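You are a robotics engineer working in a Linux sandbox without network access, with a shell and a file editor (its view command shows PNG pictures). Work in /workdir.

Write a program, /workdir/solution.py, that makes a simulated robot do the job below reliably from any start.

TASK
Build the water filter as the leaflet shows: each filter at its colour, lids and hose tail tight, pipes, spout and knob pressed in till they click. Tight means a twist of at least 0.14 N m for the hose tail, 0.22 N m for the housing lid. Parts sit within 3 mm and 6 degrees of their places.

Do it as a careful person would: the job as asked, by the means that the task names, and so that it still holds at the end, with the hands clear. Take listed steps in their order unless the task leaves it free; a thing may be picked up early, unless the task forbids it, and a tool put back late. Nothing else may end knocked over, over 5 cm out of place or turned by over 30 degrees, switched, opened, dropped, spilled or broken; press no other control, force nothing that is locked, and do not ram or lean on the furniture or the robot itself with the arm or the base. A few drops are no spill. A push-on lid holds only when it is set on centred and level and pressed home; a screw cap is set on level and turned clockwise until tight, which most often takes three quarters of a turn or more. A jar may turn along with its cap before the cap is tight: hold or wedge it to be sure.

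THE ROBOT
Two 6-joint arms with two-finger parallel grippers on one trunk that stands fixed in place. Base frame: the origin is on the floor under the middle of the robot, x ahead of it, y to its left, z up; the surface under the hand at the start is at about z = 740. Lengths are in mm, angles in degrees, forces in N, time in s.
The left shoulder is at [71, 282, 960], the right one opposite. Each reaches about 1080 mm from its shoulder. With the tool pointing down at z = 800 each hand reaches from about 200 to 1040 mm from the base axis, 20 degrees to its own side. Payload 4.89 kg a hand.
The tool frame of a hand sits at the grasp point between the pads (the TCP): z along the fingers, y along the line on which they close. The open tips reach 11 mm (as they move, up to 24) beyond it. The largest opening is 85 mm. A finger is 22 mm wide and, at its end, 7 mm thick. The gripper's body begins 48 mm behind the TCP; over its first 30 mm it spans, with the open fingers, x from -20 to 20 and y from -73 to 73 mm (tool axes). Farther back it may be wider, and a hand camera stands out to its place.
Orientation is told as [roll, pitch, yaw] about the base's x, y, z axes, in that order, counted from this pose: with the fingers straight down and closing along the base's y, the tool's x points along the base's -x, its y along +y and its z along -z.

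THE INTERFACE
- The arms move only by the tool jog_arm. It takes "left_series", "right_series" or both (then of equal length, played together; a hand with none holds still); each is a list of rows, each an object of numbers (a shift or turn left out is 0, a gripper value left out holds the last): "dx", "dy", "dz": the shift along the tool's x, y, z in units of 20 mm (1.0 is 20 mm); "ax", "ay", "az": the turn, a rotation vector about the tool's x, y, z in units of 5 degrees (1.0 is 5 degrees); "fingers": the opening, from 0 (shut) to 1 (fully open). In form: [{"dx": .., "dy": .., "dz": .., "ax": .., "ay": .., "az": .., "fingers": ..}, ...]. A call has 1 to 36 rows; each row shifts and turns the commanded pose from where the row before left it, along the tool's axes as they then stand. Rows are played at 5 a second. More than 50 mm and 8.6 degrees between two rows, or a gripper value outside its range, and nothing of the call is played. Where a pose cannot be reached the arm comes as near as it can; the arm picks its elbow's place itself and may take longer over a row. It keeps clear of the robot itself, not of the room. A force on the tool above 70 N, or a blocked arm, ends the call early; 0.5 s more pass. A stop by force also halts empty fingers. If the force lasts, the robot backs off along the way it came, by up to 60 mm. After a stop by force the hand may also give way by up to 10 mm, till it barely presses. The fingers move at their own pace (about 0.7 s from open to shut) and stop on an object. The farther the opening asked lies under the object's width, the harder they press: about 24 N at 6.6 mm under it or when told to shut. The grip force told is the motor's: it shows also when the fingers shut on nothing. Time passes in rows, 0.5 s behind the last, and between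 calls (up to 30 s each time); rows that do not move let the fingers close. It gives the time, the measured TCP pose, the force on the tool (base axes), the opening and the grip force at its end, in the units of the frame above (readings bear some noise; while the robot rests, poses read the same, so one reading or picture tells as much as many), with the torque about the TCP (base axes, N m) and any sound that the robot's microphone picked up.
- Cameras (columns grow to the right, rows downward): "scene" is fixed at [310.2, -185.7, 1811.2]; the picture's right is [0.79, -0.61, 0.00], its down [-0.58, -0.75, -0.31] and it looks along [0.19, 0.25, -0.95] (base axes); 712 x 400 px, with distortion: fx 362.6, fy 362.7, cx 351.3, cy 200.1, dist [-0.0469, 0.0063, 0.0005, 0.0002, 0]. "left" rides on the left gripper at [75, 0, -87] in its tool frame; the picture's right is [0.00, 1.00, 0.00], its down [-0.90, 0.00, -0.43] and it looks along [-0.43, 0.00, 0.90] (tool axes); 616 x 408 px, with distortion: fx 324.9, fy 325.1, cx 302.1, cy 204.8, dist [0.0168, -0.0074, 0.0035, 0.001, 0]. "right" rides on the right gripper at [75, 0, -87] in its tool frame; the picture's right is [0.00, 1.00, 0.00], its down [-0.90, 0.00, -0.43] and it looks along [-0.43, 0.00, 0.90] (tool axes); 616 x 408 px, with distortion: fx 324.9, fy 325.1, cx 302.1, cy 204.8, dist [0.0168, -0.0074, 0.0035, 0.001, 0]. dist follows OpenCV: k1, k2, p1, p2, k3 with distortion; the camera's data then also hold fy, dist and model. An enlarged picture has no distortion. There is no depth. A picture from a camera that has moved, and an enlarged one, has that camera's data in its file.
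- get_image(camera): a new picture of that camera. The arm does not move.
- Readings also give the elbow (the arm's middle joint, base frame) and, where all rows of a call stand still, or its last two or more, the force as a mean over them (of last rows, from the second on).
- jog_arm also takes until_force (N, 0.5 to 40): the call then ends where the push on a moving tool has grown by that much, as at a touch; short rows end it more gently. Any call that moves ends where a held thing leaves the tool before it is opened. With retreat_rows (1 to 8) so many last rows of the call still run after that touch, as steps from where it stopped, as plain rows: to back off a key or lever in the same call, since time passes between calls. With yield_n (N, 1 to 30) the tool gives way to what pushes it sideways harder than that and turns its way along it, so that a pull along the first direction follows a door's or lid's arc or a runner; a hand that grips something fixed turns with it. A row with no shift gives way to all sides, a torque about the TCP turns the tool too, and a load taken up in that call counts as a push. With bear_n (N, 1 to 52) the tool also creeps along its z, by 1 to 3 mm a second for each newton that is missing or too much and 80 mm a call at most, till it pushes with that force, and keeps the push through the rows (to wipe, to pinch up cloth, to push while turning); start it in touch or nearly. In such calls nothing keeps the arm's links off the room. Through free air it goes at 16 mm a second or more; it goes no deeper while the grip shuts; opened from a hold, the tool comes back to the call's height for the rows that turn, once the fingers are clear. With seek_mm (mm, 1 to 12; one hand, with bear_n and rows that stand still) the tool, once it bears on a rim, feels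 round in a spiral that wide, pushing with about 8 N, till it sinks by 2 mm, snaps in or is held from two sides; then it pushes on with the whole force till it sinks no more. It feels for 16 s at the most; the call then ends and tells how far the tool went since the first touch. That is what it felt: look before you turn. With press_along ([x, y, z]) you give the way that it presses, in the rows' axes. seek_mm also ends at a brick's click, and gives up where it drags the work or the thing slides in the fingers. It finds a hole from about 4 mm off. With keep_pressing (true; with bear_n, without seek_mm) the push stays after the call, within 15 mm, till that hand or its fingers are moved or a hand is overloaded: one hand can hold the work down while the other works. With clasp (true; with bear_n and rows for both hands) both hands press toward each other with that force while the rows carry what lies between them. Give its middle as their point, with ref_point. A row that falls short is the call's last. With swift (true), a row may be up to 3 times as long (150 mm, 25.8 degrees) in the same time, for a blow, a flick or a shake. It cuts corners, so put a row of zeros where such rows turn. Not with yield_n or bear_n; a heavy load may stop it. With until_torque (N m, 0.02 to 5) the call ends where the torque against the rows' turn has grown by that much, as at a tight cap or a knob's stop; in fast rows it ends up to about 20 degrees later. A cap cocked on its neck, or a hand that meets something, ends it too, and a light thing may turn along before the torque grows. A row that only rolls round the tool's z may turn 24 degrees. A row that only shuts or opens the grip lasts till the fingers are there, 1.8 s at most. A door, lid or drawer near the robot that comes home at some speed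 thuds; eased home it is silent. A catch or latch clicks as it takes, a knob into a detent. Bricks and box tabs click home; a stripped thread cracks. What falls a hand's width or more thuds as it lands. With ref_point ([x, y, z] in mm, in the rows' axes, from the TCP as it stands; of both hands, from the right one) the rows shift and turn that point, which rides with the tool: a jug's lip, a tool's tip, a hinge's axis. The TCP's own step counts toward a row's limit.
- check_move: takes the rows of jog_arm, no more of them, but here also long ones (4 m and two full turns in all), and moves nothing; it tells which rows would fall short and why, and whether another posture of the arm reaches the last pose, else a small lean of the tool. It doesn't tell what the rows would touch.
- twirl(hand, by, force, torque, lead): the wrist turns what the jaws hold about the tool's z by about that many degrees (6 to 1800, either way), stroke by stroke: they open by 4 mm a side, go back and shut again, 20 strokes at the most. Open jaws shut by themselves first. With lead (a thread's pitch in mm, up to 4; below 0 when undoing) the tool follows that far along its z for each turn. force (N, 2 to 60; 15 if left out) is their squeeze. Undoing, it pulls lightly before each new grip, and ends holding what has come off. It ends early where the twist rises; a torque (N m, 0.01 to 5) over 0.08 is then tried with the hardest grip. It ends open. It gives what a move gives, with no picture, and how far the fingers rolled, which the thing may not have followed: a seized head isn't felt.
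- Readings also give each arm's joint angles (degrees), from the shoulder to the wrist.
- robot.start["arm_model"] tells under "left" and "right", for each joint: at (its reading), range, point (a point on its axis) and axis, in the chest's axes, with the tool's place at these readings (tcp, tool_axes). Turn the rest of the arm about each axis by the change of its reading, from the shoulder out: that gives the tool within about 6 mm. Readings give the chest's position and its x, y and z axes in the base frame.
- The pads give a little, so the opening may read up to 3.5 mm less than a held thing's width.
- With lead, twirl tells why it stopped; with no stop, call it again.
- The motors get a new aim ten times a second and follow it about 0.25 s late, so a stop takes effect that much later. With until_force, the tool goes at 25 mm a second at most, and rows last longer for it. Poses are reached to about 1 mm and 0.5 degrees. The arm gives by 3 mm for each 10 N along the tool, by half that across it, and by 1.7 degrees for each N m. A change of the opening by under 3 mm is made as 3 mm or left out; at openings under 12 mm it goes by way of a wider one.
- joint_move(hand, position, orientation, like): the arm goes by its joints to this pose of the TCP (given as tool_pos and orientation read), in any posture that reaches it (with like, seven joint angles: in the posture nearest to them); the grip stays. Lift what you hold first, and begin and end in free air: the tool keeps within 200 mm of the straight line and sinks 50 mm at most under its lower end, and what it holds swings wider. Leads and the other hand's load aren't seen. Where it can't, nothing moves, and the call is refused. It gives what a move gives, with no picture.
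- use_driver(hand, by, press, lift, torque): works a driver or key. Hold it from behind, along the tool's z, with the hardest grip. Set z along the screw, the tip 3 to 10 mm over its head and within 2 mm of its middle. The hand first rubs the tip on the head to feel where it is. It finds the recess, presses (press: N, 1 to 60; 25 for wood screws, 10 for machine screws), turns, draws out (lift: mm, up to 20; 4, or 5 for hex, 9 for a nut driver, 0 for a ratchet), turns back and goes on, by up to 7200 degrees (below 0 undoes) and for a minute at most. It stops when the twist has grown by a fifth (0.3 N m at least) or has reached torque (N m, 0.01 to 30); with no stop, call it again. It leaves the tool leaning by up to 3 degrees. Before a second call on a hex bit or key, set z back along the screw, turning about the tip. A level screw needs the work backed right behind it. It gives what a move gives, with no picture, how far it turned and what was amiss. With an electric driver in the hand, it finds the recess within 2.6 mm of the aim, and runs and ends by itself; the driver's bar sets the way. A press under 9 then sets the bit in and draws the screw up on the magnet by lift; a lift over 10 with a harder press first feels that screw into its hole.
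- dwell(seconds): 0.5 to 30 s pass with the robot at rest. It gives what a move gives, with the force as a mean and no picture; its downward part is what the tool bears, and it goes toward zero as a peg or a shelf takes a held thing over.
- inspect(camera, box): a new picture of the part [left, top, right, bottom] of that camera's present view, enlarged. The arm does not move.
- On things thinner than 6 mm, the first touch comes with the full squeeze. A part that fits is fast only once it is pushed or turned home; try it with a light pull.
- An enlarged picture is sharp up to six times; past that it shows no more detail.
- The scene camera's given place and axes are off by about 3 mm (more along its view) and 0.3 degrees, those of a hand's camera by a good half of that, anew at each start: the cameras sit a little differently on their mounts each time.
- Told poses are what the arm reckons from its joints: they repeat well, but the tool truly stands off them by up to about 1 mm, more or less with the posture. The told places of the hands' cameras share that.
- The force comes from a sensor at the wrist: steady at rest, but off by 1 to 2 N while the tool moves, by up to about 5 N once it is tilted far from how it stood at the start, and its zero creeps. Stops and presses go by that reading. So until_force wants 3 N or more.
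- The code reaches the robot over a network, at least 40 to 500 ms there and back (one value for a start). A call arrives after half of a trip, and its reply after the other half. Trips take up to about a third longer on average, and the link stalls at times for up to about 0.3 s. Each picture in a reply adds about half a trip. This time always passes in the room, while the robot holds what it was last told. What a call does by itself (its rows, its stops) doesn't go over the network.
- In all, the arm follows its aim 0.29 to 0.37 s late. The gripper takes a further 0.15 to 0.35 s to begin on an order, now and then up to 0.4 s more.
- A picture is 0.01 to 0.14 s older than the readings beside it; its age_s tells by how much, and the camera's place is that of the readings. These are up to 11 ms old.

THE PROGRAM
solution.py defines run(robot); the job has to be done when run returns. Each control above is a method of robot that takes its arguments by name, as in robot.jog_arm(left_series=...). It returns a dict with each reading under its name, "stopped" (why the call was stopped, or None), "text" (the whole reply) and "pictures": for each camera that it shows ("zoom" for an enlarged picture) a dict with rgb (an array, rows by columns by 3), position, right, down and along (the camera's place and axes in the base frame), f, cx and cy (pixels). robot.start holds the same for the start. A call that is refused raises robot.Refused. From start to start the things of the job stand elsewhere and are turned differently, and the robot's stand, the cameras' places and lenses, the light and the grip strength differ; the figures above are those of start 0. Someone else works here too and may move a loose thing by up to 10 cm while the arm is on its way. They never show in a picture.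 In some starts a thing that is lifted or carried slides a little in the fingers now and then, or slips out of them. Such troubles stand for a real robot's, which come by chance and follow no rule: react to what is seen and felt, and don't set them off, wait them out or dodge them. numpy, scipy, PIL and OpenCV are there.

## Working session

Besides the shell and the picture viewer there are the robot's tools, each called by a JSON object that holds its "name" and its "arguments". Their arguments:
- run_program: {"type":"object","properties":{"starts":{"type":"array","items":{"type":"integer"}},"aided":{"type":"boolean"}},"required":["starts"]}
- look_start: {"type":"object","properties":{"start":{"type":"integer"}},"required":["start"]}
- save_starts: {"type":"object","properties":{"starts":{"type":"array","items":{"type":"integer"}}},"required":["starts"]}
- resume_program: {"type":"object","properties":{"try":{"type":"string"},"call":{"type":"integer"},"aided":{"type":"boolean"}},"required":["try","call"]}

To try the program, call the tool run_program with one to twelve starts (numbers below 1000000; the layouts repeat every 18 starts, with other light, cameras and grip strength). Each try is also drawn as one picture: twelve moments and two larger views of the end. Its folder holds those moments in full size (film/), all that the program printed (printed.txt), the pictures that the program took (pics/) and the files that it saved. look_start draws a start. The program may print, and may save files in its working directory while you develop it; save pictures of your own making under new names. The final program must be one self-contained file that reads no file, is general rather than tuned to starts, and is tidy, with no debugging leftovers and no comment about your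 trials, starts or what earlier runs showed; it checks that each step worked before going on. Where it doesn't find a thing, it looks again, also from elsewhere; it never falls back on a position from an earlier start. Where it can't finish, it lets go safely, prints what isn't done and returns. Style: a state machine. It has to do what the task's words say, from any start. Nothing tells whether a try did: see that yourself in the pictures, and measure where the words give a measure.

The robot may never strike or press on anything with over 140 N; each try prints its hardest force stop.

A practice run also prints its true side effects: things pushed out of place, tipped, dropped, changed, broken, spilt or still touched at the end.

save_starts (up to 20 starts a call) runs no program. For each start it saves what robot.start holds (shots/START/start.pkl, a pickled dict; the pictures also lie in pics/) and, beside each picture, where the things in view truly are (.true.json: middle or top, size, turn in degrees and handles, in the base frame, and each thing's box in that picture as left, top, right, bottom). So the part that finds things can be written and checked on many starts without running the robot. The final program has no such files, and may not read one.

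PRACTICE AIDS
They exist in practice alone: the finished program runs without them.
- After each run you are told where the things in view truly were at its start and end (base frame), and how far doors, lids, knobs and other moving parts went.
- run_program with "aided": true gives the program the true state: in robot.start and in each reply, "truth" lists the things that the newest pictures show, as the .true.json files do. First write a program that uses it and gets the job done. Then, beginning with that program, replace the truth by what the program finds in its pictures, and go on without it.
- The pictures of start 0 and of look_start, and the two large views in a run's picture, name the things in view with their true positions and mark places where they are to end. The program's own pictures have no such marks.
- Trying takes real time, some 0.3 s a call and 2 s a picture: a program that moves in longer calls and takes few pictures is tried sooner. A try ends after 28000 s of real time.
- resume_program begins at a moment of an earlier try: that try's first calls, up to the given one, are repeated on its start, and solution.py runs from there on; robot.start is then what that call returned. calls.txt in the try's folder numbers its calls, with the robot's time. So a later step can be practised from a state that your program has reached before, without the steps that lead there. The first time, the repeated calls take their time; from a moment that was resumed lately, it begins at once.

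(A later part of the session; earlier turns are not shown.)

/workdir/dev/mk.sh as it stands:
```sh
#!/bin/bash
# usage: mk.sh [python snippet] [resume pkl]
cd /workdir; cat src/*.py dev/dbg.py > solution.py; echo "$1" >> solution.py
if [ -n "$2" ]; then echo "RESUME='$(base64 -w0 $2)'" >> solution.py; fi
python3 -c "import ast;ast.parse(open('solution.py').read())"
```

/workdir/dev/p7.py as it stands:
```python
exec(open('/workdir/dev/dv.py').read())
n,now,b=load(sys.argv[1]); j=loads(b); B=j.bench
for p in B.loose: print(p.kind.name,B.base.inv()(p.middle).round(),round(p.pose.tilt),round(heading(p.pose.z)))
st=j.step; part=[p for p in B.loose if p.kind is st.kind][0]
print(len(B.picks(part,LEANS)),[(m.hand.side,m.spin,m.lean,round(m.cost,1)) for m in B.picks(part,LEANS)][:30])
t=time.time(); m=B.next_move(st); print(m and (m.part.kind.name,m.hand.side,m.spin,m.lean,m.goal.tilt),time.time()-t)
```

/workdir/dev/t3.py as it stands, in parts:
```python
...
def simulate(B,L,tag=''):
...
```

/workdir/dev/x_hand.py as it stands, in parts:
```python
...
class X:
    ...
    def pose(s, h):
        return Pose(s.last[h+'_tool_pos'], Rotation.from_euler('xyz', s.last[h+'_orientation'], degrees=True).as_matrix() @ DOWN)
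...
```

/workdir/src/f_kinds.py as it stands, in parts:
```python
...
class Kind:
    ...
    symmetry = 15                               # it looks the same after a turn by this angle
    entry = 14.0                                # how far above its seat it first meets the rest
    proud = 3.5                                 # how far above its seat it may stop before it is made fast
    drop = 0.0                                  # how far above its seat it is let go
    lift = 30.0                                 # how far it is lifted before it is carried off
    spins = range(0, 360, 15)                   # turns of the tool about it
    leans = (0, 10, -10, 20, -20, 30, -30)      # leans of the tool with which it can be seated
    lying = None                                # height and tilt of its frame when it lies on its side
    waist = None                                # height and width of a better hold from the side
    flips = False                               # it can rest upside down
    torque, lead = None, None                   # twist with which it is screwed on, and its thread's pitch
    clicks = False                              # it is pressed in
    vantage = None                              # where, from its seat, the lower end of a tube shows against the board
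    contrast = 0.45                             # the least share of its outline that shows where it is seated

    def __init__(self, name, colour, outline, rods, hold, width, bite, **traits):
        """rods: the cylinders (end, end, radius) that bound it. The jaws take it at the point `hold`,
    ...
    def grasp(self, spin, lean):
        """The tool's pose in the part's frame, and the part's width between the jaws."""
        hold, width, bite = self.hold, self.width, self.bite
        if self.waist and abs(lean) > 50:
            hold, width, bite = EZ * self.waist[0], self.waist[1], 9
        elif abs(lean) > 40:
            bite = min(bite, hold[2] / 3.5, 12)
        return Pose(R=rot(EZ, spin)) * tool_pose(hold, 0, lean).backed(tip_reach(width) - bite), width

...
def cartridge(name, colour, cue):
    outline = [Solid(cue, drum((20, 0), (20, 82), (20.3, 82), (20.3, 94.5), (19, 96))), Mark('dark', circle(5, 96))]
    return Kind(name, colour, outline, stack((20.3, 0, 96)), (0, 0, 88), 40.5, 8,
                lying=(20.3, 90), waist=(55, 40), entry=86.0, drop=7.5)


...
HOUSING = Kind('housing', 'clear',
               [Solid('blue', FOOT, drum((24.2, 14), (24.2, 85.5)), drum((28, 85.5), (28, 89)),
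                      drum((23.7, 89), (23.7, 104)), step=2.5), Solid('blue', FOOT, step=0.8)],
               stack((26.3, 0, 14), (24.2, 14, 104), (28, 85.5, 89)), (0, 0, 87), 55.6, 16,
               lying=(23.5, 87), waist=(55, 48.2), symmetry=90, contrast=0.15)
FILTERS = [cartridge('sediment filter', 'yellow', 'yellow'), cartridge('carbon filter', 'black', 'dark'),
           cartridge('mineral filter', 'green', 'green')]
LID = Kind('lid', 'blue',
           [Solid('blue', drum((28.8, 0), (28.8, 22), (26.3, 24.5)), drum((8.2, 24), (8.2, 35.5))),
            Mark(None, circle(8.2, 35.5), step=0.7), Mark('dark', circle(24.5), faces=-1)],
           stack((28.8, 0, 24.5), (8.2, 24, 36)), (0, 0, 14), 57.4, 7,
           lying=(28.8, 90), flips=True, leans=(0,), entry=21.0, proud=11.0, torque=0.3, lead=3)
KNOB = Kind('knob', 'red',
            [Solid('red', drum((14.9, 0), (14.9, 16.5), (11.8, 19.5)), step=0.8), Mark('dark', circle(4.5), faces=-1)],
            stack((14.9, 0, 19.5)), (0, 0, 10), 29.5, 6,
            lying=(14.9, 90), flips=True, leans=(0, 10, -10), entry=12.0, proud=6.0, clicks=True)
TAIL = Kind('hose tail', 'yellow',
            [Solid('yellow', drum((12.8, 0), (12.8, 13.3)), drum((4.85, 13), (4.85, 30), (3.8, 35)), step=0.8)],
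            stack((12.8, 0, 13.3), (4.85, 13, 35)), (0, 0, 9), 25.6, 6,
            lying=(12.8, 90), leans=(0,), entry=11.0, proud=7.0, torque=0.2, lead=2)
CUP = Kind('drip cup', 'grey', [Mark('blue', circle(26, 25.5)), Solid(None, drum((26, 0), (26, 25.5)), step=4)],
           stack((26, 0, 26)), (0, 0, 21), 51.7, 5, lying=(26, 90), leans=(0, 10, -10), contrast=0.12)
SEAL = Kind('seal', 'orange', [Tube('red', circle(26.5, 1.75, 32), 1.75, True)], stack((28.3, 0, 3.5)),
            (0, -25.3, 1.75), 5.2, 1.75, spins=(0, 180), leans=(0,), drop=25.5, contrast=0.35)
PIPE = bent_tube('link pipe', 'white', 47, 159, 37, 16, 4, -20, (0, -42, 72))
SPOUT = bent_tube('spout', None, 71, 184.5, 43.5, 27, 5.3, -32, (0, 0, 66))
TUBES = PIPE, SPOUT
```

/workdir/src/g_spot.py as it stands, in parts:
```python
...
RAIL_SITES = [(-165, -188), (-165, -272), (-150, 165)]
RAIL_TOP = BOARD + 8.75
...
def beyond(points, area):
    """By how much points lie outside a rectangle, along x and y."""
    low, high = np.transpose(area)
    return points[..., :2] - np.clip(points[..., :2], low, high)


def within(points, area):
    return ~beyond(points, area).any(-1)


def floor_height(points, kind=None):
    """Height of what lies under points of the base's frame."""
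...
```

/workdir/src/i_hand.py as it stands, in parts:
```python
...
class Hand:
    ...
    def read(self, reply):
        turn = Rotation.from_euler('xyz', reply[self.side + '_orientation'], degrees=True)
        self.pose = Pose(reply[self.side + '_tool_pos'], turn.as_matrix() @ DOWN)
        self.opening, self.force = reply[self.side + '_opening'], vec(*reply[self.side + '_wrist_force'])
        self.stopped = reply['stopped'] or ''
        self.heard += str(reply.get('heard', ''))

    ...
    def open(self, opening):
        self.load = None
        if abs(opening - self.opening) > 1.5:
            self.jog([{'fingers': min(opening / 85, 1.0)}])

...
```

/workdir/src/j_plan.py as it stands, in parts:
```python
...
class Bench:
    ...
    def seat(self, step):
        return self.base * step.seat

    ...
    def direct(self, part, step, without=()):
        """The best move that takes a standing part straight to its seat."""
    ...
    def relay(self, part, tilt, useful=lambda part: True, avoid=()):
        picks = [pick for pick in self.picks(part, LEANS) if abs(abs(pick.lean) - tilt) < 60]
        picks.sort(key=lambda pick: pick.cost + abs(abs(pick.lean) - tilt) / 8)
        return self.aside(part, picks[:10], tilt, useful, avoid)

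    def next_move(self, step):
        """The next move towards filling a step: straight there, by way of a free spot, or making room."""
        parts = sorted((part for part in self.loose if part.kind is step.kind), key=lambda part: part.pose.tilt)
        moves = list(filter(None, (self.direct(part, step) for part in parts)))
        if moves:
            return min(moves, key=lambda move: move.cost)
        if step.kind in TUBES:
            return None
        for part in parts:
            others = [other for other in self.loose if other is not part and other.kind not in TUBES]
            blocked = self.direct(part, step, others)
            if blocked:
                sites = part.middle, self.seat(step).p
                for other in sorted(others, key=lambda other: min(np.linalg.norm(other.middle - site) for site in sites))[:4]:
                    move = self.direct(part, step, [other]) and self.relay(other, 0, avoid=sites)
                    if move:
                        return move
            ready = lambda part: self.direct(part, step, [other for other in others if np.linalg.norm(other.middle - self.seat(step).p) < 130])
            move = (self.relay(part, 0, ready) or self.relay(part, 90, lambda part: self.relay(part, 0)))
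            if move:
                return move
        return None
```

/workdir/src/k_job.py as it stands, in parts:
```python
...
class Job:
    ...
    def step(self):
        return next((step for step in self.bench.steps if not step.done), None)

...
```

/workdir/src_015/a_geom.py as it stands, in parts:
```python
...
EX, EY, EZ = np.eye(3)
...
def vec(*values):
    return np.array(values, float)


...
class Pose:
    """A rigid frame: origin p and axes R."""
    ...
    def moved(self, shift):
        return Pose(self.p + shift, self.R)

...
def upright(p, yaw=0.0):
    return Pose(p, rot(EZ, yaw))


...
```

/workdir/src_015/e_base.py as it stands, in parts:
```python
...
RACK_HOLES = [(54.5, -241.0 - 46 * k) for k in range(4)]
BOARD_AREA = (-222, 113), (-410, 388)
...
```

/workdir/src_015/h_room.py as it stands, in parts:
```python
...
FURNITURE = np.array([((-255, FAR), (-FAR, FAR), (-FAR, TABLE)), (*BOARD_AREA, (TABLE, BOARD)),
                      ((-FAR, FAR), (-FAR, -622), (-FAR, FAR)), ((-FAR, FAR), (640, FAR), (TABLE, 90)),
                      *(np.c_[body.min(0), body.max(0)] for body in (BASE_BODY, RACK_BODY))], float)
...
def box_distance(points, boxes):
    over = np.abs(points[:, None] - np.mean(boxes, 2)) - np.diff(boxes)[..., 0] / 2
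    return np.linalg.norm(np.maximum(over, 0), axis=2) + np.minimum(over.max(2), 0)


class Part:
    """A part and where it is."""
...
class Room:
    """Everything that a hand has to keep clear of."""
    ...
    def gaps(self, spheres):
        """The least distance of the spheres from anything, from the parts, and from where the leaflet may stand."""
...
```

```bash
cd /workdir; python3 - <<'E'
def sub(f,a,b):
    s=open(f).read(); assert a in s,(f,a); open(f,'w').write(s.replace(a,b))
f='src/f_kinds.py'
sub(f,"    waist = None                                # height and width of a better hold from the side","    waist = None                                # least lean, height and width of a better hold from the side")
sub(f,"""        if self.waist and abs(lean) > 50:
            hold, width, bite = EZ * self.waist[0], self.waist[1], 9""","""        if self.waist and abs(lean) >= self.waist[0]:
            hold, width, bite = EZ * self.waist[1], self.waist[2], min(9, self.waist[2] / 2)""")
sub(f,"waist=(55, 40)","waist=(55, 55, 40)")
sub(f,"waist=(55, 48.2)","waist=(55, 55, 48.2)")
sub(f,"lying=(12.8, 90), leans=(0,)","lying=(12.8, 90), waist=(90, 26, 9.7), leans=(0,)")
f='src/j_plan.py'
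s=open(f).read()
a=s.index('    def next_move')
s=s[:a]+'''    def detour(self, part, step):
        """A move that puts a part where it can be taken to its seat, or at least where it can be stood up."""
        crowd = [other for other in self.loose if other is not part and np.linalg.norm(other.middle - self.seat(step).p) < 130]
        return (self.relay(part, 0, lambda moved: self.direct(moved, step, crowd))
                or self.relay(part, 90, lambda moved: self.relay(moved, 0)))

    def make_room(self, part, step, works):
        """A move that takes away the neighbour but for which the part could be moved."""
        sites = part.middle, self.seat(step).p
        others = [other for other in self.loose if other is not part and other.kind not in TUBES]
        others.sort(key=lambda other: min(np.linalg.norm(other.middle - site) for site in sites))
        for count, other in itertools.product((0, 4), others[:4]):
            rest = copy.copy(self)
            rest.loose = [kept for kept in self.loose if kept is not other and kept not in others[:count]]
            if works(rest):
                move = self.relay(other, 0, avoid=sites) or self.relay(other, 90, avoid=sites)
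                if move:
                    return move
        return None

    def next_move(self, step):
        """The next move towards filling a step: straight there, by way of a free spot, or making room."""
        parts = sorted((part for part in self.loose if part.kind is step.kind), key=lambda part: part.pose.tilt)
        moves = list(filter(None, (self.direct(part, step) for part in parts)))
        if moves:
            return min(moves, key=lambda move: move.cost)
        for part in parts:
            move = (self.make_room(part, step, lambda bench: bench.direct(part, step))
                    or self.detour(part, step)
                    or self.make_room(part, step, lambda bench: bench.detour(part, step)))
            if move:
                return move
        return None
'''
open(f,'w').write(s)
E
python3 dev/p7.py runs/015_start218/s051_plan.pkl | tail -2
cat > dev/t10.py <<'E'
exec(open('/workdir/dev/t3.py').read().rsplit("if __name__",1)[0])
def layout(seed):
    g=np.random.default_rng(seed); B=upright((g.choice([581,631,681,731,831]),g.choice([20,-30,-80]),774))
    L=[Part(SPOUT if i==3 else PIPE,Pose((*h,-21))) for i,h in enumerate(RACK_HOLES)]+[Part(SEAL,Pose((*s,RAIL_TOP))) for s in RAIL_SITES]
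    nominal=[(FILTERS[1],-134,252),(FILTERS[0],-42,252),(FILTERS[2],50,240),(HOUSING,-170,340),(HOUSING,-42,350),(HOUSING,70,340),(CUP,-140,-85),(KNOB,-135,-10),(TAIL,-135,85),(LID,-70,-250),(LID,-70,-350),(LID,-185,-370)]
    far=g.integers(12)
    for i,(k,x,y) in enumerate(nominal):
        for _ in range(300):
            d=g.uniform(-1,1,2)*(45 if i!=far else 100); p=vec(x+d[0],y+d[1],0); lying=(k is TAIL and g.random()<.9) or (i==far and g.random()<.4)
            if k is HOUSING and not within(p,np.add(BOARD_AREA,(2,-2))): lying=True; p[:2]+=np.sign(beyond(p,np.add(BOARD_AREA,(2,-2))))*(90,100)
            rests=[r for r in k.rests() if (abs(r.tilt-90)<10)==lying and r.tilt<170]; pose=upright(p+EZ*floor_height(p),g.uniform(0,360))*rests[0]
            sk=pose(k.skin)
            if np.ptp(floor_height(sk))>0 and (lying or not within(p,np.add(BOARD_AREA,(8,-8))) or floor_height(sk).max()==0): continue
            if floor_height(p)==0 or p[0]<-235: continue
            room=Room(Pose(),[r for q in L for r in q.rods]); a,pp,_=room.gaps(np.c_[sk+EZ*1,np.zeros(len(sk))])
            if pp>14 and a>0 and box_distance(sk,FURNITURE[-2:]).min()>10: break
        else: return layout(seed+100000)
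        L.append(Part(k,pose))
    return B,[Part(p.kind,B*p.pose) for p in L]
if __name__=='__main__':
    for s in (range(int(sys.argv[1]),int(sys.argv[2])) if len(sys.argv)==3 else map(int,sys.argv[1].split(','))): simulate(*layout(s),s)
E
nohup python3 dev/t10.py 0 60 > dev/rand0.txt 2>&1 &
dev/mk.sh ""; sleep 45; cat dev/rand0.txt | cut -c1-400
```

```text
16 [('left', 180, 90, np.float64(5.2)), ('left', 0, -90, np.float64(5.7)), ('right', 0, -90, np.float64(6.1)), ('right', 180, 90, np.float64(6.9)), ('left', 180, 110, np.float64(8.9)), ('left', 0, -110, np.float64(9.7)), ('right', 0, -110, np.float64(10.0)), ('right', 180, 110, np.float64(10.6)), ('left', 195, 90, np.float64(11.1)), ('left', 165, 110, np.float64(11.1)), ('left', 15, -90, np.float64(11.5)), ('left', 345, -110, np.float64(11.9)), ('right', 345, -110, np.float64(12.2)), ('right', 165, 110, np.float64(12.8)), ('left', 180, 135, np.float64(13.1)), ('right', 180, 135, np.float64(14.9))]
('hose tail', 'left', 180, 90, 90.0) 1.2067673206329346
0 [831. -30.] 11s drip:r knob:l ~hose:l45c12 ~mine:l hose:l hous:l hous:l hous:l-10 sedi:l carb:l-10c8 mine:rc7 seal:rc9 seal:rc8 seal:rc9 ~lid:r lid:l lid:r lid:r link:r-20 link:r-20 link:r-20c16 spou:r-32c8
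1 [681. -30.] 12s drip:l knob:l ~hose:l-45c12 hose:l hous:l hous:l hous:l sedi:l carb:l mine:l seal:lc8 seal:lc9 seal:lc9 lid:r lid:r ~lid:r-30c8 lid:r link:r-20 link:r-20 link:r-20c16 spou:r-32c8
2 [831.  20.] 12s drip:r knob:l ~hose:l45c11 hose:l hous:l hous:l hous:l-10 ~sedi:l45c16 sedi:l carb:l mine:l-10c8 seal:lc8 seal:lc9 seal:rc10 ~lid:r-10 lid:l ~lid:r lid:l lid:r link:r-20 link:r-20 link:r-20c16 spou:r-32c8
```

{"name": "run_program", "arguments": {"starts": [235,237,243,245,248,250], "aided": true}}

```text
start 235: the program ran to its end; ended at 1086 s after 409 calls; force stops 0; side effects: none; picture: runs/017_start235/film.png
truly, at the start (base frame, mm): drip cup middle [463.0, -186.0, 763.0], turned 1.0 degrees; filter housing middle [844.0, 229.0, 766.0], turned -124.0 degrees; sediment filter middle [566.0, 158.0, 798.0], turned -88.0 degrees; housing seal middle [481.0, 85.0, 761.0], turned -90.0 degrees; filter housing middle [531.0, 294.0, 802.0], turned 75.0 degrees; carbon filter middle [507.0, 167.0, 798.0], turned -172.0 degrees; housing seal middle [466.0, -268.0, 761.0], turned -90.0 degrees; filter housing middle [429.0, 256.0, 802.0], turned 106.0 degrees; mineral filter middle [671.0, 132.0, 798.0], turned -116.0 degrees; housing seal middle [466.0, -352.0, 761.0], turned -90.0 degrees; hose tail middle [466.0, 7.0, 763.0], turned 67.0 degrees; flow knob middle [482.0, -63.0, 760.0], turned -147.0 degrees; housing lid middle [548.0, -355.0, 768.0], turned 9.0 degrees; link pipe middle [661.0, -321.0, 835.0], turned -90.0 degrees; housing lid middle [561.0, -430.0, 768.0], turned -90.0 degrees; link pipe middle [661.0, -367.0, 835.0], turned -90.0 degrees
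truly, at the end (base frame, mm): drip cup middle [607.0, -230.0, 773.0], turned 1.0 degrees; filter housing middle [631.0, -165.0, 812.0], turned -179.0 degrees; sediment filter middle [631.0, 6.0, 826.0], turned -106.0 degrees; housing seal middle [631.0, -80.0, 852.0], turned -70.0 degrees; filter housing middle [631.0, -80.0, 812.0], turned 91.0 degrees; carbon filter middle [631.0, -80.0, 826.0], turned 174.0 degrees; housing seal middle [631.0, 5.0, 852.0], turned -68.0 degrees; filter housing middle [631.0, 5.0, 812.0], turned 90.0 degrees; mineral filter middle [630.0, -166.0, 826.0], turned -155.0 degrees; hose tail middle [673.0, 62.0, 792.0], turned 172.0 degrees; flow knob middle [599.0, 62.0, 785.0], turned -148.0 degrees; housing lid middle [631.0, -80.0, 871.0], turned 68.0 degrees; link pipe middle [655.0, 5.0, 842.0], turned -90.0 degrees; housing lid middle [631.0, -165.0, 871.0], turned -88.0 degrees; link pipe middle [654.0, -80.0, 842.0], turned -90.0 degrees; housing lid middle [631.0, 5.0, 871.0], turned -61.0 degrees
Trouble: the mineral filter slipped out of the fingers.
undone []

start 237: the program ran to its end; ended at 1029 s after 376 calls; force stops 0; side effects: none; picture: runs/017_start237/film.png
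truly, at the start (base frame, mm): drip cup middle [458.0, -173.0, 763.0], turned -179.0 degrees; filter housing middle [671.0, 247.0, 802.0], turned -62.0 degrees; sediment filter middle [553.0, 143.0, 798.0], turned 25.0 degrees; housing seal middle [431.0, 85.0, 761.0], turned -90.0 degrees; filter housing middle [571.0, 401.0, 766.0], turned 160.0 degrees; carbon filter middle [482.0, 151.0, 798.0], turned 12.0 degrees; housing seal middle [416.0, -268.0, 761.0], turned -90.0 degrees; filter housing middle [360.0, 309.0, 802.0], turned -153.0 degrees; mineral filter middle [689.0, 158.0, 798.0], turned 47.0 degrees; housing seal middle [416.0, -352.0, 761.0], turned -90.0 degrees; hose tail middle [446.0, 5.0, 767.0], turned -90.0 degrees; flow knob middle [448.0, -63.0, 760.0], turned 22.0 degrees; housing lid middle [511.0, -330.0, 768.0], turned -90.0 degrees; link pipe middle [611.0, -321.0, 835.0], turned -90.0 degrees; housing lid middle [511.0, -430.0, 768.0], turned -90.0 degrees; link pipe middle [611.0, -367.0, 835.0], turned -90.0 degrees
truly, at the end (base frame, mm): drip cup middle [558.0, -230.0, 773.0], turned 166.0 degrees; filter housing middle [581.0, -80.0, 812.0], turned -89.0 degrees; sediment filter middle [580.0, 6.0, 826.0], turned 8.0 degrees; housing seal middle [581.0, 6.0, 852.0], turned -119.0 degrees; filter housing middle [581.0, -165.0, 812.0], turned 91.0 degrees; carbon filter middle [581.0, -79.0, 826.0], turned -1.0 degrees; housing seal middle [580.0, -80.0, 852.0], turned 70.0 degrees; filter housing middle [581.0, 5.0, 812.0], turned -179.0 degrees; mineral filter middle [582.0, -166.0, 826.0], turned 18.0 degrees; housing seal middle [580.0, -165.0, 852.0], turned -70.0 degrees; hose tail middle [623.0, 62.0, 792.0], turned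 -80.0 degrees; flow knob middle [549.0, 62.0, 785.0], turned 36.0 degrees; housing lid middle [581.0, -80.0, 871.0], turned -58.0 degrees; link pipe middle [604.0, 5.0, 842.0], turned -90.0 degrees; housing lid middle [581.0, -165.0, 871.0], turned -89.0 degrees; link pipe middle [604.0, -80.0, 842.0], turned -90.0 degrees
Trouble: the lid is not where it was.
undone []

start 243: the program ran to its end; ended at 761 s after 399 calls; force stops 0; side effects: none; picture: runs/017_start243/film.png
truly, at the start (base frame, mm): drip cup middle [560.0, -93.0, 763.0], turned 159.0 degrees; filter housing middle [809.0, 509.0, 766.0], turned 7.0 degrees; sediment filter middle [723.0, 232.0, 798.0], turned 165.0 degrees; housing seal middle [581.0, 185.0, 761.0], turned -90.0 degrees; filter housing middle [693.0, 382.0, 802.0], turned 76.0 degrees; carbon filter middle [575.0, 276.0, 798.0], turned -137.0 degrees; housing seal middle [566.0, -168.0, 761.0], turned -90.0 degrees; filter housing middle [552.0, 379.0, 802.0], turned 8.0 degrees; mineral filter middle [817.0, 284.0, 798.0], turned -94.0 degrees; housing seal middle [566.0, -252.0, 761.0], turned -90.0 degrees; hose tail middle [613.0, 92.0, 763.0], turned -69.0 degrees; flow knob middle [596.0, 10.0, 760.0], turned -90.0 degrees; housing lid middle [661.0, -230.0, 768.0], turned -90.0 degrees; link pipe middle [761.0, -221.0, 835.0], turned -90.0 degrees; housing lid middle [657.0, -401.0, 765.0], turned 170.0 degrees; link pipe middle [761.0, -267.0, 835.0], turned -90.0 degrees
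truly, at the end (base frame, mm): drip cup middle [707.0, -130.0, 773.0], turned 130.0 degrees; filter housing middle [731.0, -65.0, 812.0], turned -179.0 degrees; sediment filter middle [730.0, 106.0, 826.0], turned 156.0 degrees; housing seal middle [731.0, 105.0, 852.0], turned -111.0 degrees; filter housing middle [731.0, 21.0, 812.0], turned 0.0 degrees; carbon filter middle [732.0, 21.0, 826.0], turned -152.0 degrees; housing seal middle [731.0, 105.0, 855.0], turned -108.0 degrees; filter housing middle [730.0, 105.0, 812.0], turned 0.0 degrees; mineral filter middle [731.0, -64.0, 826.0], turned -131.0 degrees; housing seal middle [730.0, 105.0, 859.0], turned -61.0 degrees; hose tail middle [773.0, 162.0, 792.0], turned -118.0 degrees; flow knob middle [699.0, 162.0, 785.0], turned -89.0 degrees; housing lid middle [661.0, -230.0, 768.0], turned -90.0 degrees; link pipe middle [761.0, -221.0, 835.0], turned -90.0 degrees; housing lid middle [657.0, -401.0, 765.0], turned 170.0 degrees; link pipe middle [761.0, -267.0, 835.0], turned -90.0 degrees
The seal stands too high; setting it in again.
The seal stands too high; setting it in again.
Trouble: the seal slipped out of the fingers.
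The seal stands too high; setting it in again.
Trouble: no seal is in sight and in reach.
Trouble: no seal is in sight and in reach.
Trouble: no seal is in sight and in reach.
Trouble: no seal is in sight and in reach.
Trouble: no seal is in sight and in reach.
Trouble: no seal is in sight and in reach.
undone [9, 10, 11, 12, 13, 14, 15, 16, 17, 18]

start 245: the program ran to its end; ended at 807 s after 410 calls; force stops 0; side effects: none; picture: runs/017_start245/film.png
truly, at the start (base frame, mm): drip cup middle [659.0, -63.0, 763.0], turned 101.0 degrees; filter housing middle [1034.0, 393.0, 766.0], turned 114.0 degrees; sediment filter middle [759.0, 247.0, 798.0], turned 19.0 degrees; housing seal middle [681.0, 185.0, 761.0], turned -90.0 degrees; filter housing middle [706.0, 488.0, 766.0], turned -34.0 degrees; carbon filter middle [697.0, 272.0, 798.0], turned -90.0 degrees; housing seal middle [666.0, -168.0, 761.0], turned -90.0 degrees; filter housing middle [618.0, 108.0, 802.0], turned 165.0 degrees; mineral filter middle [851.0, 272.0, 798.0], turned -120.0 degrees; housing seal middle [666.0, -252.0, 761.0], turned -90.0 degrees; hose tail middle [706.0, 83.0, 763.0], turned 97.0 degrees; flow knob middle [730.0, -21.0, 760.0], turned 139.0 degrees; housing lid middle [761.0, -230.0, 768.0], turned -90.0 degrees; link pipe middle [861.0, -221.0, 835.0], turned -90.0 degrees; housing lid middle [761.0, -330.0, 768.0], turned -90.0 degrees; link pipe middle [861.0, -267.0, 835.0], turned -90.0 degrees
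truly, at the end (base frame, mm): drip cup middle [808.0, -129.0, 773.0], turned 101.0 degrees; filter housing middle [831.0, -65.0, 812.0], turned 180.0 degrees; sediment filter middle [830.0, 106.0, 826.0], turned 6.0 degrees; housing seal middle [830.0, 104.0, 859.0], turned -103.0 degrees; filter housing middle [831.0, 20.0, 812.0], turned 180.0 degrees; carbon filter middle [831.0, 21.0, 826.0], turned -104.0 degrees; housing seal middle [828.0, 103.0, 862.0], turned -102.0 degrees; filter housing middle [830.0, 105.0, 812.0], turned -180.0 degrees; mineral filter middle [831.0, -64.0, 826.0], turned -152.0 degrees; housing seal middle [839.0, 107.0, 868.0], turned 90.0 degrees; hose tail middle [872.0, 162.0, 792.0], turned -157.0 degrees; flow knob middle [798.0, 162.0, 785.0], turned 154.0 degrees; housing lid middle [761.0, -230.0, 768.0], turned -90.0 degrees; housing lid middle [761.0, -330.0, 768.0], turned -90.0 degrees; housing lid middle [656.0, -388.0, 768.0], turned 84.0 degrees
The seal stands too high; setting it in again.
The seal stands too high; setting it in again.
The seal stands too high; setting it in again.
Trouble: no seal is in sight and in reach.
Trouble: no seal is in sight and in reach.
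Trouble: no seal is in sight and in reach.
Trouble: no seal is in sight and in reach.
Trouble: no seal is in sight and in reach.
Trouble: no seal is in sight and in reach.
Trouble: no seal is in sight and in reach.
undone [9, 10, 11, 12, 13, 14, 15, 16, 17, 18]

start 248: the program ran to its end; ended at 986 s after 424 calls; force stops 0; side effects: none; picture: runs/017_start248/film.png
truly, at the start (base frame, mm): drip cup middle [574.0, -191.0, 763.0], turned -121.0 degrees; filter housing middle [753.0, 388.0, 766.0], turned 36.0 degrees; sediment filter middle [665.0, 186.0, 798.0], turned 31.0 degrees; housing seal middle [581.0, 85.0, 761.0], turned -90.0 degrees; filter housing middle [747.0, 210.0, 802.0], turned 116.0 degrees; carbon filter middle [578.0, 150.0, 798.0], turned -172.0 degrees; housing seal middle [566.0, -268.0, 761.0], turned -90.0 degrees; filter housing middle [538.0, 285.0, 802.0], turned 54.0 degrees; mineral filter middle [826.0, 194.0, 798.0], turned -46.0 degrees; housing seal middle [566.0, -352.0, 761.0], turned -90.0 degrees; hose tail middle [596.0, 5.0, 767.0], turned -90.0 degrees; flow knob middle [569.0, -102.0, 760.0], turned 176.0 degrees; housing lid middle [661.0, -330.0, 768.0], turned -90.0 degrees; link pipe middle [761.0, -321.0, 835.0], turned -90.0 degrees; housing lid middle [661.0, -430.0, 768.0], turned -90.0 degrees; link pipe middle [761.0, -367.0, 835.0], turned -90.0 degrees
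truly, at the end (base frame, mm): sediment filter middle [730.0, 5.0, 826.0], turned -24.0 degrees; housing seal middle [731.0, 5.0, 852.0], turned -117.0 degrees; filter housing middle [731.0, -80.0, 812.0], turned 91.0 degrees; carbon filter middle [730.0, -80.0, 826.0], turned 175.0 degrees; housing seal middle [731.0, -79.0, 852.0], turned -114.0 degrees; filter housing middle [731.0, 5.0, 812.0], turned 0.0 degrees; hose tail middle [773.0, 62.0, 792.0], turned -90.0 degrees; flow knob middle [699.0, 62.0, 785.0], turned -169.0 degrees; housing lid middle [731.0, 5.0, 871.0], turned -60.0 degrees; link pipe middle [755.0, 5.0, 842.0], turned -90.0 degrees; link pipe middle [754.0, -80.0, 842.0], turned -91.0 degrees; housing lid middle [731.0, -80.0, 871.0], turned -20.0 degrees
Trouble: the sediment filter slipped out of the fingers.
Trouble: the spout slipped out of the fingers.
undone []

start 250: the program ran to its end; ended at 918 s after 479 calls; force stops 0; side effects: none; picture: runs/017_start250/film.png
truly, at the start (base frame, mm): drip cup middle [486.0, -118.0, 763.0], turned 160.0 degrees; filter housing middle [800.0, 439.0, 766.0], turned 148.0 degrees; sediment filter middle [589.0, 222.0, 798.0], turned -90.0 degrees; housing seal middle [481.0, 135.0, 761.0], turned -90.0 degrees; filter housing middle [409.0, 442.0, 766.0], turned -146.0 degrees; carbon filter middle [530.0, 213.0, 798.0], turned -91.0 degrees; housing seal middle [466.0, -218.0, 761.0], turned -90.0 degrees; filter housing middle [456.0, 265.0, 802.0], turned 59.0 degrees; mineral filter middle [681.0, 222.0, 798.0], turned -90.0 degrees; housing seal middle [466.0, -302.0, 761.0], turned -90.0 degrees; hose tail middle [506.0, 9.0, 763.0], turned 133.0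 degrees; flow knob middle [466.0, -36.0, 760.0], turned 75.0 degrees; housing lid middle [579.0, -305.0, 768.0], turned -23.0 degrees; link pipe middle [661.0, -271.0, 835.0], turned -90.0 degrees; housing lid middle [532.0, -447.0, 767.0], turned -158.0 degrees; link pipe middle [661.0, -317.0, 835.0], turned -90.0 degrees
truly, at the end (base frame, mm): drip cup middle [607.0, -180.0, 773.0], turned 156.0 degrees; filter housing middle [631.0, -115.0, 812.0], turned 90.0 degrees; sediment filter middle [631.0, 56.0, 826.0], turned -104.0 degrees; housing seal middle [631.0, 55.0, 859.0], turned -56.0 degrees; filter housing middle [631.0, -30.0, 812.0], turned -1.0 degrees; carbon filter middle [631.0, -29.0, 826.0], turned -111.0 degrees; housing seal middle [631.0, 55.0, 855.0], turned -60.0 degrees; filter housing middle [631.0, 55.0, 812.0], turned 0.0 degrees; mineral filter middle [629.0, -115.0, 826.0], turned -110.0 degrees; housing seal middle [631.0, 55.0, 852.0], turned -64.0 degrees; hose tail middle [673.0, 112.0, 792.0], turned 47.0 degrees; flow knob middle [599.0, 112.0, 785.0], turned 75.0 degrees; housing lid middle [579.0, -305.0, 768.0], turned -23.0 degrees; link pipe middle [661.0, -271.0, 835.0], turned -90.0 degrees; housing lid middle [532.0, -447.0, 767.0], turned -158.0 degrees; link pipe middle [661.0, -317.0, 835.0], turned -90.0 degrees
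Trouble: the fingers met something on their way to the drip cup.
Trouble: the hose tail slipped out of the fingers.
Trouble: the carbon filter slipped out of the fingers.
The seal stands too high; setting it in again.
The seal stands too high; setting it in again.
Trouble: the seal slipped out of the fingers.
The seal stands too high; setting it in again.
Trouble: no seal is in sight and in reach.
Trouble: no seal is in sight and in reach.
Trouble: no seal is in sight and in reach.
Trouble: no seal is in sight and in reach.
Trouble: no seal is in sight and in reach.
Trouble: no seal is in sight and in reach.
undone [9, 10, 11, 12, 13, 14, 15, 16, 17, 18]
```

```bash
cd /workdir; python3 dev/sum.py 017 | grep -E "==|seal|link|spou|!!" | cut -c1-260; grep -c . dev/rand0.txt; grep -E "NONE|NOWAY|NOPARK|Error" dev/rand0.txt | cut -c1-300
```

```text
== 017_start235
[200] mine l0 S1.41 G0.96(0.5,-0.1,-0.3) <'thud', 'stopped in row 10 (le> !! Trouble: the mineral filter slipped out of the fingers.
[241] seal r0 S1.39 G0.99(0.3,0.4,0.0) G1.0(0.2,0.7,-0.3) B0.9 R25.6 C0.66(-1.0,0.4,1.5,t1.0)
[257] seal r0 S1.43 G0.99(-0.2,1.6,0.6) G0.95(-0.2,1.7,1.1) B0.86 R25.1 C0.43(0.1,0.2,9.0,t0.6) C0.64(-0.6,-0.3,0.8,t0.8)
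[278] seal r0 S1.41 G0.98(-0.5,0.6,-0.4) G0.99(-0.6,0.8,0.1) B0.99 R25.3 C0.42(0.3,-0.1,10.7,t0.6) C0.65(-0.6,0.9,1.8,t0.8)
[352] link r-20 G0.91(0.2,0.5,-0.0) B0.85 P0.7 <'snap', 'stopped in row 10 (ri> R-0.7
[366] link r-20 G0.96(1.1,0.0,0.0) B0.95 P0.4 <'snap', 'stopped in row 8 (rig> R-0.6
[379] link r-20 G0.98(0.1,0.7,-0.1) B0.99 P0.8 <'snap', 'stopped in row 9 (rig> R-0.4
[394] spou r-32 G0.98(-0.4,1.2,-0.0) B1.0 P1.3 <'snap', 'stopped in row 10 (ri> R0.2 !! undone []
== 017_start237
[172] seal l0 S1.43 G0.99(-0.3,0.5,-0.1) G0.94(-0.4,0.6,-0.2) B1.0 R26.2 C0.73(0.1,-0.3,7.7,t0.8) C0.66(-0.6,0.3,-0.2,t0.9)
[194] seal l0 S1.44 G1.0(0.6,0.6,0.1) G0.94(0.8,0.8,-0.7) B1.0 R25.9 C0.43(0.0,-0.1,7.7,t0.8) C0.33(0.1,-0.0,8.3,t0.9) C0.66(-0.4,-0.7,-0.3,t0.8)
[222] seal r0 S1.37 G0.99(-0.8,1.3,-0.2) G0.99(-0.8,1.1,0.1) B0.99 R25.4 C0.64(0.3,-0.0,7.9,t0.7) C0.67(-0.5,0.2,0.1,t0.8)
[245] lid r0 S0.32 !! Trouble: the lid is not where it was.
[319] link r-20 G0.93(0.9,-1.3,-0.4) B0.99 P-0.5 <'snap', 'stopped in row 10 (ri> R-1.8
[334] link r-20 G0.98(0.8,-0.8,-0.5) B1.0 P-0.4 <'snap', 'stopped in row 9 (rig> R-1.7
[347] link r-20 G0.91(1.5,-1.4,-0.3) B0.99 P-0.8 <'snap', 'stopped in row 9 (rig> R-1.9
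[361] spou r-32 G0.93(0.6,-0.9,-0.2) B0.96 P0.1 <'snap', 'stopped in row 8 (rig> R-1.0 !! undone []
== 017_start243
[186] seal l0 S1.43 G1.0(-0.5,0.6,-0.1) G1.0(-0.6,0.7,-0.2) B1.0 R26.0 C0.49(0.1,0.2,7.2,t1.0) C0.38(0.1,-0.1,7.1,t0.5) C0.76(-0.3,-0.6,8.1,t3.1) !! The seal stands too high; setting it in again. C0.38(0.2,-0.1,7.9,t0.7)
[220] seal l0 S1.44 G0.99(-0.5,0.9,-0.4) G0.94(-0.6,1.0,-0.2) B1.0 R24.8 C0.82(-0.2,-0.9,8.5,t2.3) C0.54(-0.1,-0.5,9.5,t1.0) C0.69(0.2,-0.9,9.2,t2.5) !! The seal stands too high; setting it in again. C0.78(0.4,-0.2,4.5,t0.3)
[254] seal l0 S1.42 !! Trouble: the seal slipped out of the fingers.
[281] seal r0 S1.43 G0.98(-0.4,0.9,-0.4) G0.98(-0.5,1.0,-0.4) B1.0 R25.3 C0.74(-0.0,-0.4,4.9,t1.5) C0.65(-0.3,-0.3,5.3,t1.6) C0.64(-0.3,-0.4,5.5,t1.7) !! The seal stands too high; setting it in again. C0.75(-0.5,-0.2,5.9,t1.5) !! Trouble: no seal is in sight a
== 017_start245
[214] seal l0 S1.43 G0.99(-0.5,0.5,-0.2) G1.0(-0.7,0.7,-0.0) B1.0 R24.5 C0.44(0.1,0.3,6.9,t0.9) C0.40(0.1,0.0,6.6,t0.7) C0.73(-0.1,-0.6,9.3,t2.5) !! The seal stands too high; setting it in again. C0.39(0.0,-0.1,7.4,t0.5)
[248] seal l0 S1.42 G0.99(-0.4,0.4,-0.3) G0.97(-0.7,0.6,0.1) B1.0 R25.0 C0.82(-0.5,-0.4,7.9,t2.2) C0.55(-0.1,-0.6,10.0,t1.1) C0.60(0.3,-0.3,9.8,t1.1) !! The seal stands too high; setting it in again. C0.40(-0.3,-0.2,10.3,t0.9)
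[282] seal l0 S1.43 G1.0(1.1,1.2,0.4) G0.91(1.2,1.1,0.0) B1.0 R25.3 C0.58(0.6,-0.3,9.1,t1.3) C0.60(0.6,-0.2,10.6,t1.3) C0.49(0.2,-0.1,9.1,t0.7) !! The seal stands too high; setting it in again. C0.54(-0.2,-0.2,9.7,t0.8) !! Trouble: no seal is in sight and in r
== 017_start248
[134] sedi l0 S1.34 G0.8(1.0,0.2,-0.4) <'thud', 'stopped in row 11 (le> !! Trouble: the sediment filter slipped out of the fingers.
[218] seal l0 S1.43 G0.99(-0.6,0.9,-0.1) G0.98(-0.8,1.2,-0.0) B1.0 R24.8 C0.71(0.1,-0.1,0.3,t0.1)
[234] seal l0 S1.42 G1.0(-0.5,0.7,-0.3) G0.97(-0.7,1.3,0.7) B1.0 R25.8 C0.40(0.1,-0.2,9.2,t0.8) C0.64(0.0,0.1,0.2,t0.3)
[255] seal l0 S1.40 G1.0(0.8,2.6,0.1) G0.94(0.7,2.0,-1.6) B1.0 R25.7 C0.48(0.1,-0.2,7.5,t0.4) C0.50(-0.3,-0.4,9.4,t0.5) C0.67(-0.1,-0.3,0.5,t0.5)
[341] link r-20 G0.93(1.5,-0.1,-0.7) B1.0 G0.91(1.5,-0.0,-0.7) B0.97 P-0.3 <'snap', 'stopped in row 11 (ri> R-1.2
[357] link r-20 G0.91(1.2,-0.0,-0.1) B0.97 P-0.2 <'snap', 'stopped in row 11 (ri> R-1.4
[370] link r-20 G0.91(0.6,0.0,-0.3) B0.96 P-0.3 <'snap', 'stopped in row 10 (ri> R-1.6
[384] spou r-32 !! Trouble: the spout slipped out of the fingers.
[409] spou r-32 G0.93(-0.7,0.5,-0.1) B0.99 P0.2 <'snap', 'stopped in row 8 (rig> R-1.1 !! undone []
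== 017_start250
[20] drip r0 S1.37 !! Trouble: the fingers met something on their way to the dr
[75] hose r45~ S0.97 G0.94(0.4,-0.4,0.1) !! Trouble: the hose tail slipped out of the fingers.
[210] carb l0 S1.40 !! Trouble: the carbon filter slipped out of the fingers.
[264] seal r0 S1.41 G0.98(-0.8,1.1,-0.8) G0.99(-0.8,1.1,-0.6) B0.99 R25.4 C0.49(0.2,0.1,8.4,t0.6) C0.37(0.2,-0.0,9.8,t0.7) C0.39(0.3,-0.0,9.3,t0.8) !! The seal stands too high; setting it in again. C0.36(0.1,-0.0,8.5,t0.4)
[298] seal r0 S1.42 G0.99(-0.6,1.2,-0.3) G0.95(-0.5,1.2,-0.2) B0.98 R26.1 C0.54(0.0,0.2,9.0,t0.9) C0.39(0.2,-0.1,8.5,t0.6) C0.48(0.2,-0.0,9.2,t1.2) !! The seal stands too high; setting it in again. C0.57(0.5,-0.3,8.9,t0.8)
[332] seal r0 S1.42 G0.99(-0.7,0.7,-0.3) !! Trouble: the seal slipped out of the fingers.
[361] seal r0 S1.43 G1.0(-0.9,3.3,0.1) G0.91(-0.9,3.5,-0.1) B0.99 R26.7 C0.54(0.2,0.1,8.7,t0.4) C0.64(0.3,-0.2,9.7,t0.7) C0.64(0.2,-0.0,6.5,t0.9) !! The seal stands too high; setting it in again. C0.72(0.2,0.9,7.2,t1.1) !! Trouble: no seal is in sight and in r
60
27 [581. -80.] 15s drip:l knob:l ~hose:l55c13 NOWAY hose:l hous:l hous:l hous:l sedi:l carb:l mine:l seal:lc8 seal:lc10 seal:rc10 lid:r lid:r ~lid:r-10 lid:r link:r-20 link:r-20 link:r-20c16 spou:r-32c8
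40 [681. -80.] 14s drip:l knob:l ~hose:l55c13 NOWAY hose:l hous:l hous:l hous:l sedi:l carb:l mine:l seal:lc8 seal:lc9 seal:lc10 lid:r lid:r ~lid:r-20 lid:r link:r-20 link:r-20 link:r-20c16 spou:r-32c8
54 [631.  20.] 13s drip:r knob:r NOWAY ~hose:r-45c12 hose:r hous:l hous:l hous:l sedi:l carb:l mine:l seal:lc8 seal:lc9 seal:lc9 lid:l lid:l lid:r link:r-20 link:r-20 link:r-20c16 spou:r-32c8
```

```bash
cd /workdir; for r in runs/017*; do echo == $r; grep -B4 -A1 "slipped" $r/log.txt | cut -c1-330 | grep -v get_image; done
```

```text
== runs/017_start235
    gauge 0.96 vs nominal [0.5, -0.1, -0.1] [-0.1, -0.3, -0.0] err [-0.0, 0.6, -1.5] tilt 0.5/0
[207] CARRY gap 1.0 off [28.8, 371.3]
  208 t507.8 l 21  [650.8, 92.6, 996.9] [0.3, 0.1, -9.4] F [-0.3, -0.2, -0.1] M [0.04, -0.05, -0.01] op 0.0 33.4 row 10: the held thing left the tool {'heard': 'thud', 'stopped in row 10 (left hand)': 'the held thing left the tool; the commanded pose is now the measured one'}
!! Trouble: the mineral filter slipped out of the fingers.
[208] RECOVER 
== runs/017_start237
== runs/017_start243
  259 t537.5 l 10 {'until_force': 6} [565.8, -276.9, 787.7] [0.2, -0.2, -0.3] F [0.2, -0.3, 0.6] M [0.04, 0.03, 0.0] op 13.9   
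  260 t539.4 l 5 {'until_force': 4} [565.7, -276.9, 783.4] [0.2, -0.1, 0.0] F [0.3, -0.5, 1.1] M [0.11, 0.03, 0.0] op 13.9 0.2 row 5: TOUCH {'stopped in row 5 (left hand)': "the force on the tool changed by as much as was asked; the commanded pose now lies on the row's line, as far along as the tool got"}
  261 t540.7 l 1  [565.7, -276.9, 783.3] [0.2, -0.2, 0.0] F [0.3, -0.7, 0.9] M [0.09, 0.03, -0.01] op 5.2 35.0  
  262 t542.1 l 3  [565.8, -276.7, 813.0] [0.2, -0.2, 0.0] F [0.1, -0.3, -0.5] M [0.06, 0.01, -0.01] op 0.0 29.0 row 3: the held thing left the tool {'stopped in row 3 (left hand)': 'the held thing left the tool; the commanded pose is now the measured one'}
!! Trouble: the seal slipped out of the fingers.
[262] RECOVER 
== runs/017_start245
== runs/017_start248
    gauge 0.8 vs nominal [1.0, -0.3, 0.2] [-0.2, -0.4, 0.0] err [-0.5, 0.1, -0.5] tilt 0.3/0
[142] CARRY gap 0.8 off [-65.9, 182.3]
  143 t318.8 l 16  [707.5, 65.1, 997.7] [0.5, 0.3, -15.1] F [0.4, 0.0, -0.2] M [-0.04, 0.02, 0.0] op 26.0 1.4 row 11: the held thing left the tool {'heard': 'thud', 'stopped in row 11 (left hand)': 'the held thing left the tool; the commanded pose is now the measured one'}
!! Trouble: the sediment filter slipped out of the fingers.
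[143] RECOVER 
--
  387 t922.4 r 1  [732.1, -460.2, 986.4] [-0.2, -32.8, 0.4] F [-1.6, 1.4, 0.6] M [-0.14, -0.13, -0.1] op 24.8   
  388 t925.5 r 12 {'until_force': 6} [762.2, -459.6, 939.8] [0.2, -32.4, 0.2] F [-1.3, 1.0, 1.0] M [-0.1, -0.06, -0.08] op 24.8   
  389 t926.9 r 1  [762.1, -460.0, 939.6] [0.5, -32.8, 0.0] F [-1.0, 1.2, 0.6] M [-0.19, -0.07, -0.11] op 10.8 38.6  
  390 t928.7 r 6  [762.0, -459.9, 991.2] [0.6, -32.8, 0.0] F [-1.4, 0.9, 0.9] M [-0.09, -0.08, -0.08] op 0.0 31.4 row 6: the held thing left the tool {'stopped in row 6 (right hand)': 'the held thing left the tool; the commanded pose is now the measured one'}
!! Trouble: the spout slipped out of the fingers.
[390] RECOVER 
== runs/017_start250
    gauge 0.94 vs nominal [0.4, 0.0, -0.4] [0.0, 0.1, 0.0] err [-0.4, -1.2, -1.1] tilt 89.9/90
[83] CARRY gap 41.9 off [26.4, 50.1]
  84 t145.0 r 17  [503.8, -14.3, 831.7] [0.7, 21.0, 30.7] F [0.1, 0.4, 0.7] M [-0.06, 0.02, 0.01] op 0.0 21.7 row 11: the held thing left the tool {'stopped in row 11 (right hand)': 'the held thing left the tool; the commanded pose is now the measured one'}
!! Trouble: the hose tail slipped out of the fingers.
[84] RECOVER 
--
  213 t474.0 l 1  [529.3, 212.5, 907.2] [0.2, -0.4, -15.0] F [-0.2, 0.7, 0.3] M [-0.1, -0.02, 0.02] op 54.0   
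  214 t477.3 l 12 {'until_force': 6} [529.6, 212.7, 851.5] [0.2, 0.2, -15.4] F [-0.6, 0.4, 0.1] M [-0.07, -0.06, 0.02] op 54.0 0.1  
  215 t479.3 l 1  [529.6, 212.7, 851.7] [0.2, 0.2, -15.4] F [-0.9, 0.1, -0.1] M [-0.03, -0.08, 0.02] op 40.0 26.7  
  216 t480.9 l 3  [529.3, 212.6, 881.5] [0.2, 0.2, -15.4] F [-0.8, 0.5, -0.2] M [-0.07, -0.1, 0.0] op 28.8 0.9 row 3: the held thing left the tool {'stopped in row 3 (left hand)': 'the held thing left the tool; the commanded pose is now the measured one'}
!! Trouble: the carbon filter slipped out of the fingers.
[216] RECOVER 
--
    gauge 0.99 vs nominal [-0.7, 0.1, 0.7] [0.5, -0.3, 0.0] err [-0.3, 0.3, 0.5] tilt 1.0/1
[341] CARRY gap -60.4 off [-151.0, 80.7]
  342 t700.3 r 15  [493.6, 103.5, 918.9] [-0.1, -0.1, 2.4] F [-0.3, 0.8, 0.1] M [-0.12, -0.05, -0.01] op 0.0 21.6 row 6: the held thing left the tool {'stopped in row 6 (right hand)': 'the held thing left the tool; the commanded pose is now the measured one'}
!! Trouble: the seal slipped out of the fingers.
[342] RECOVER 
```

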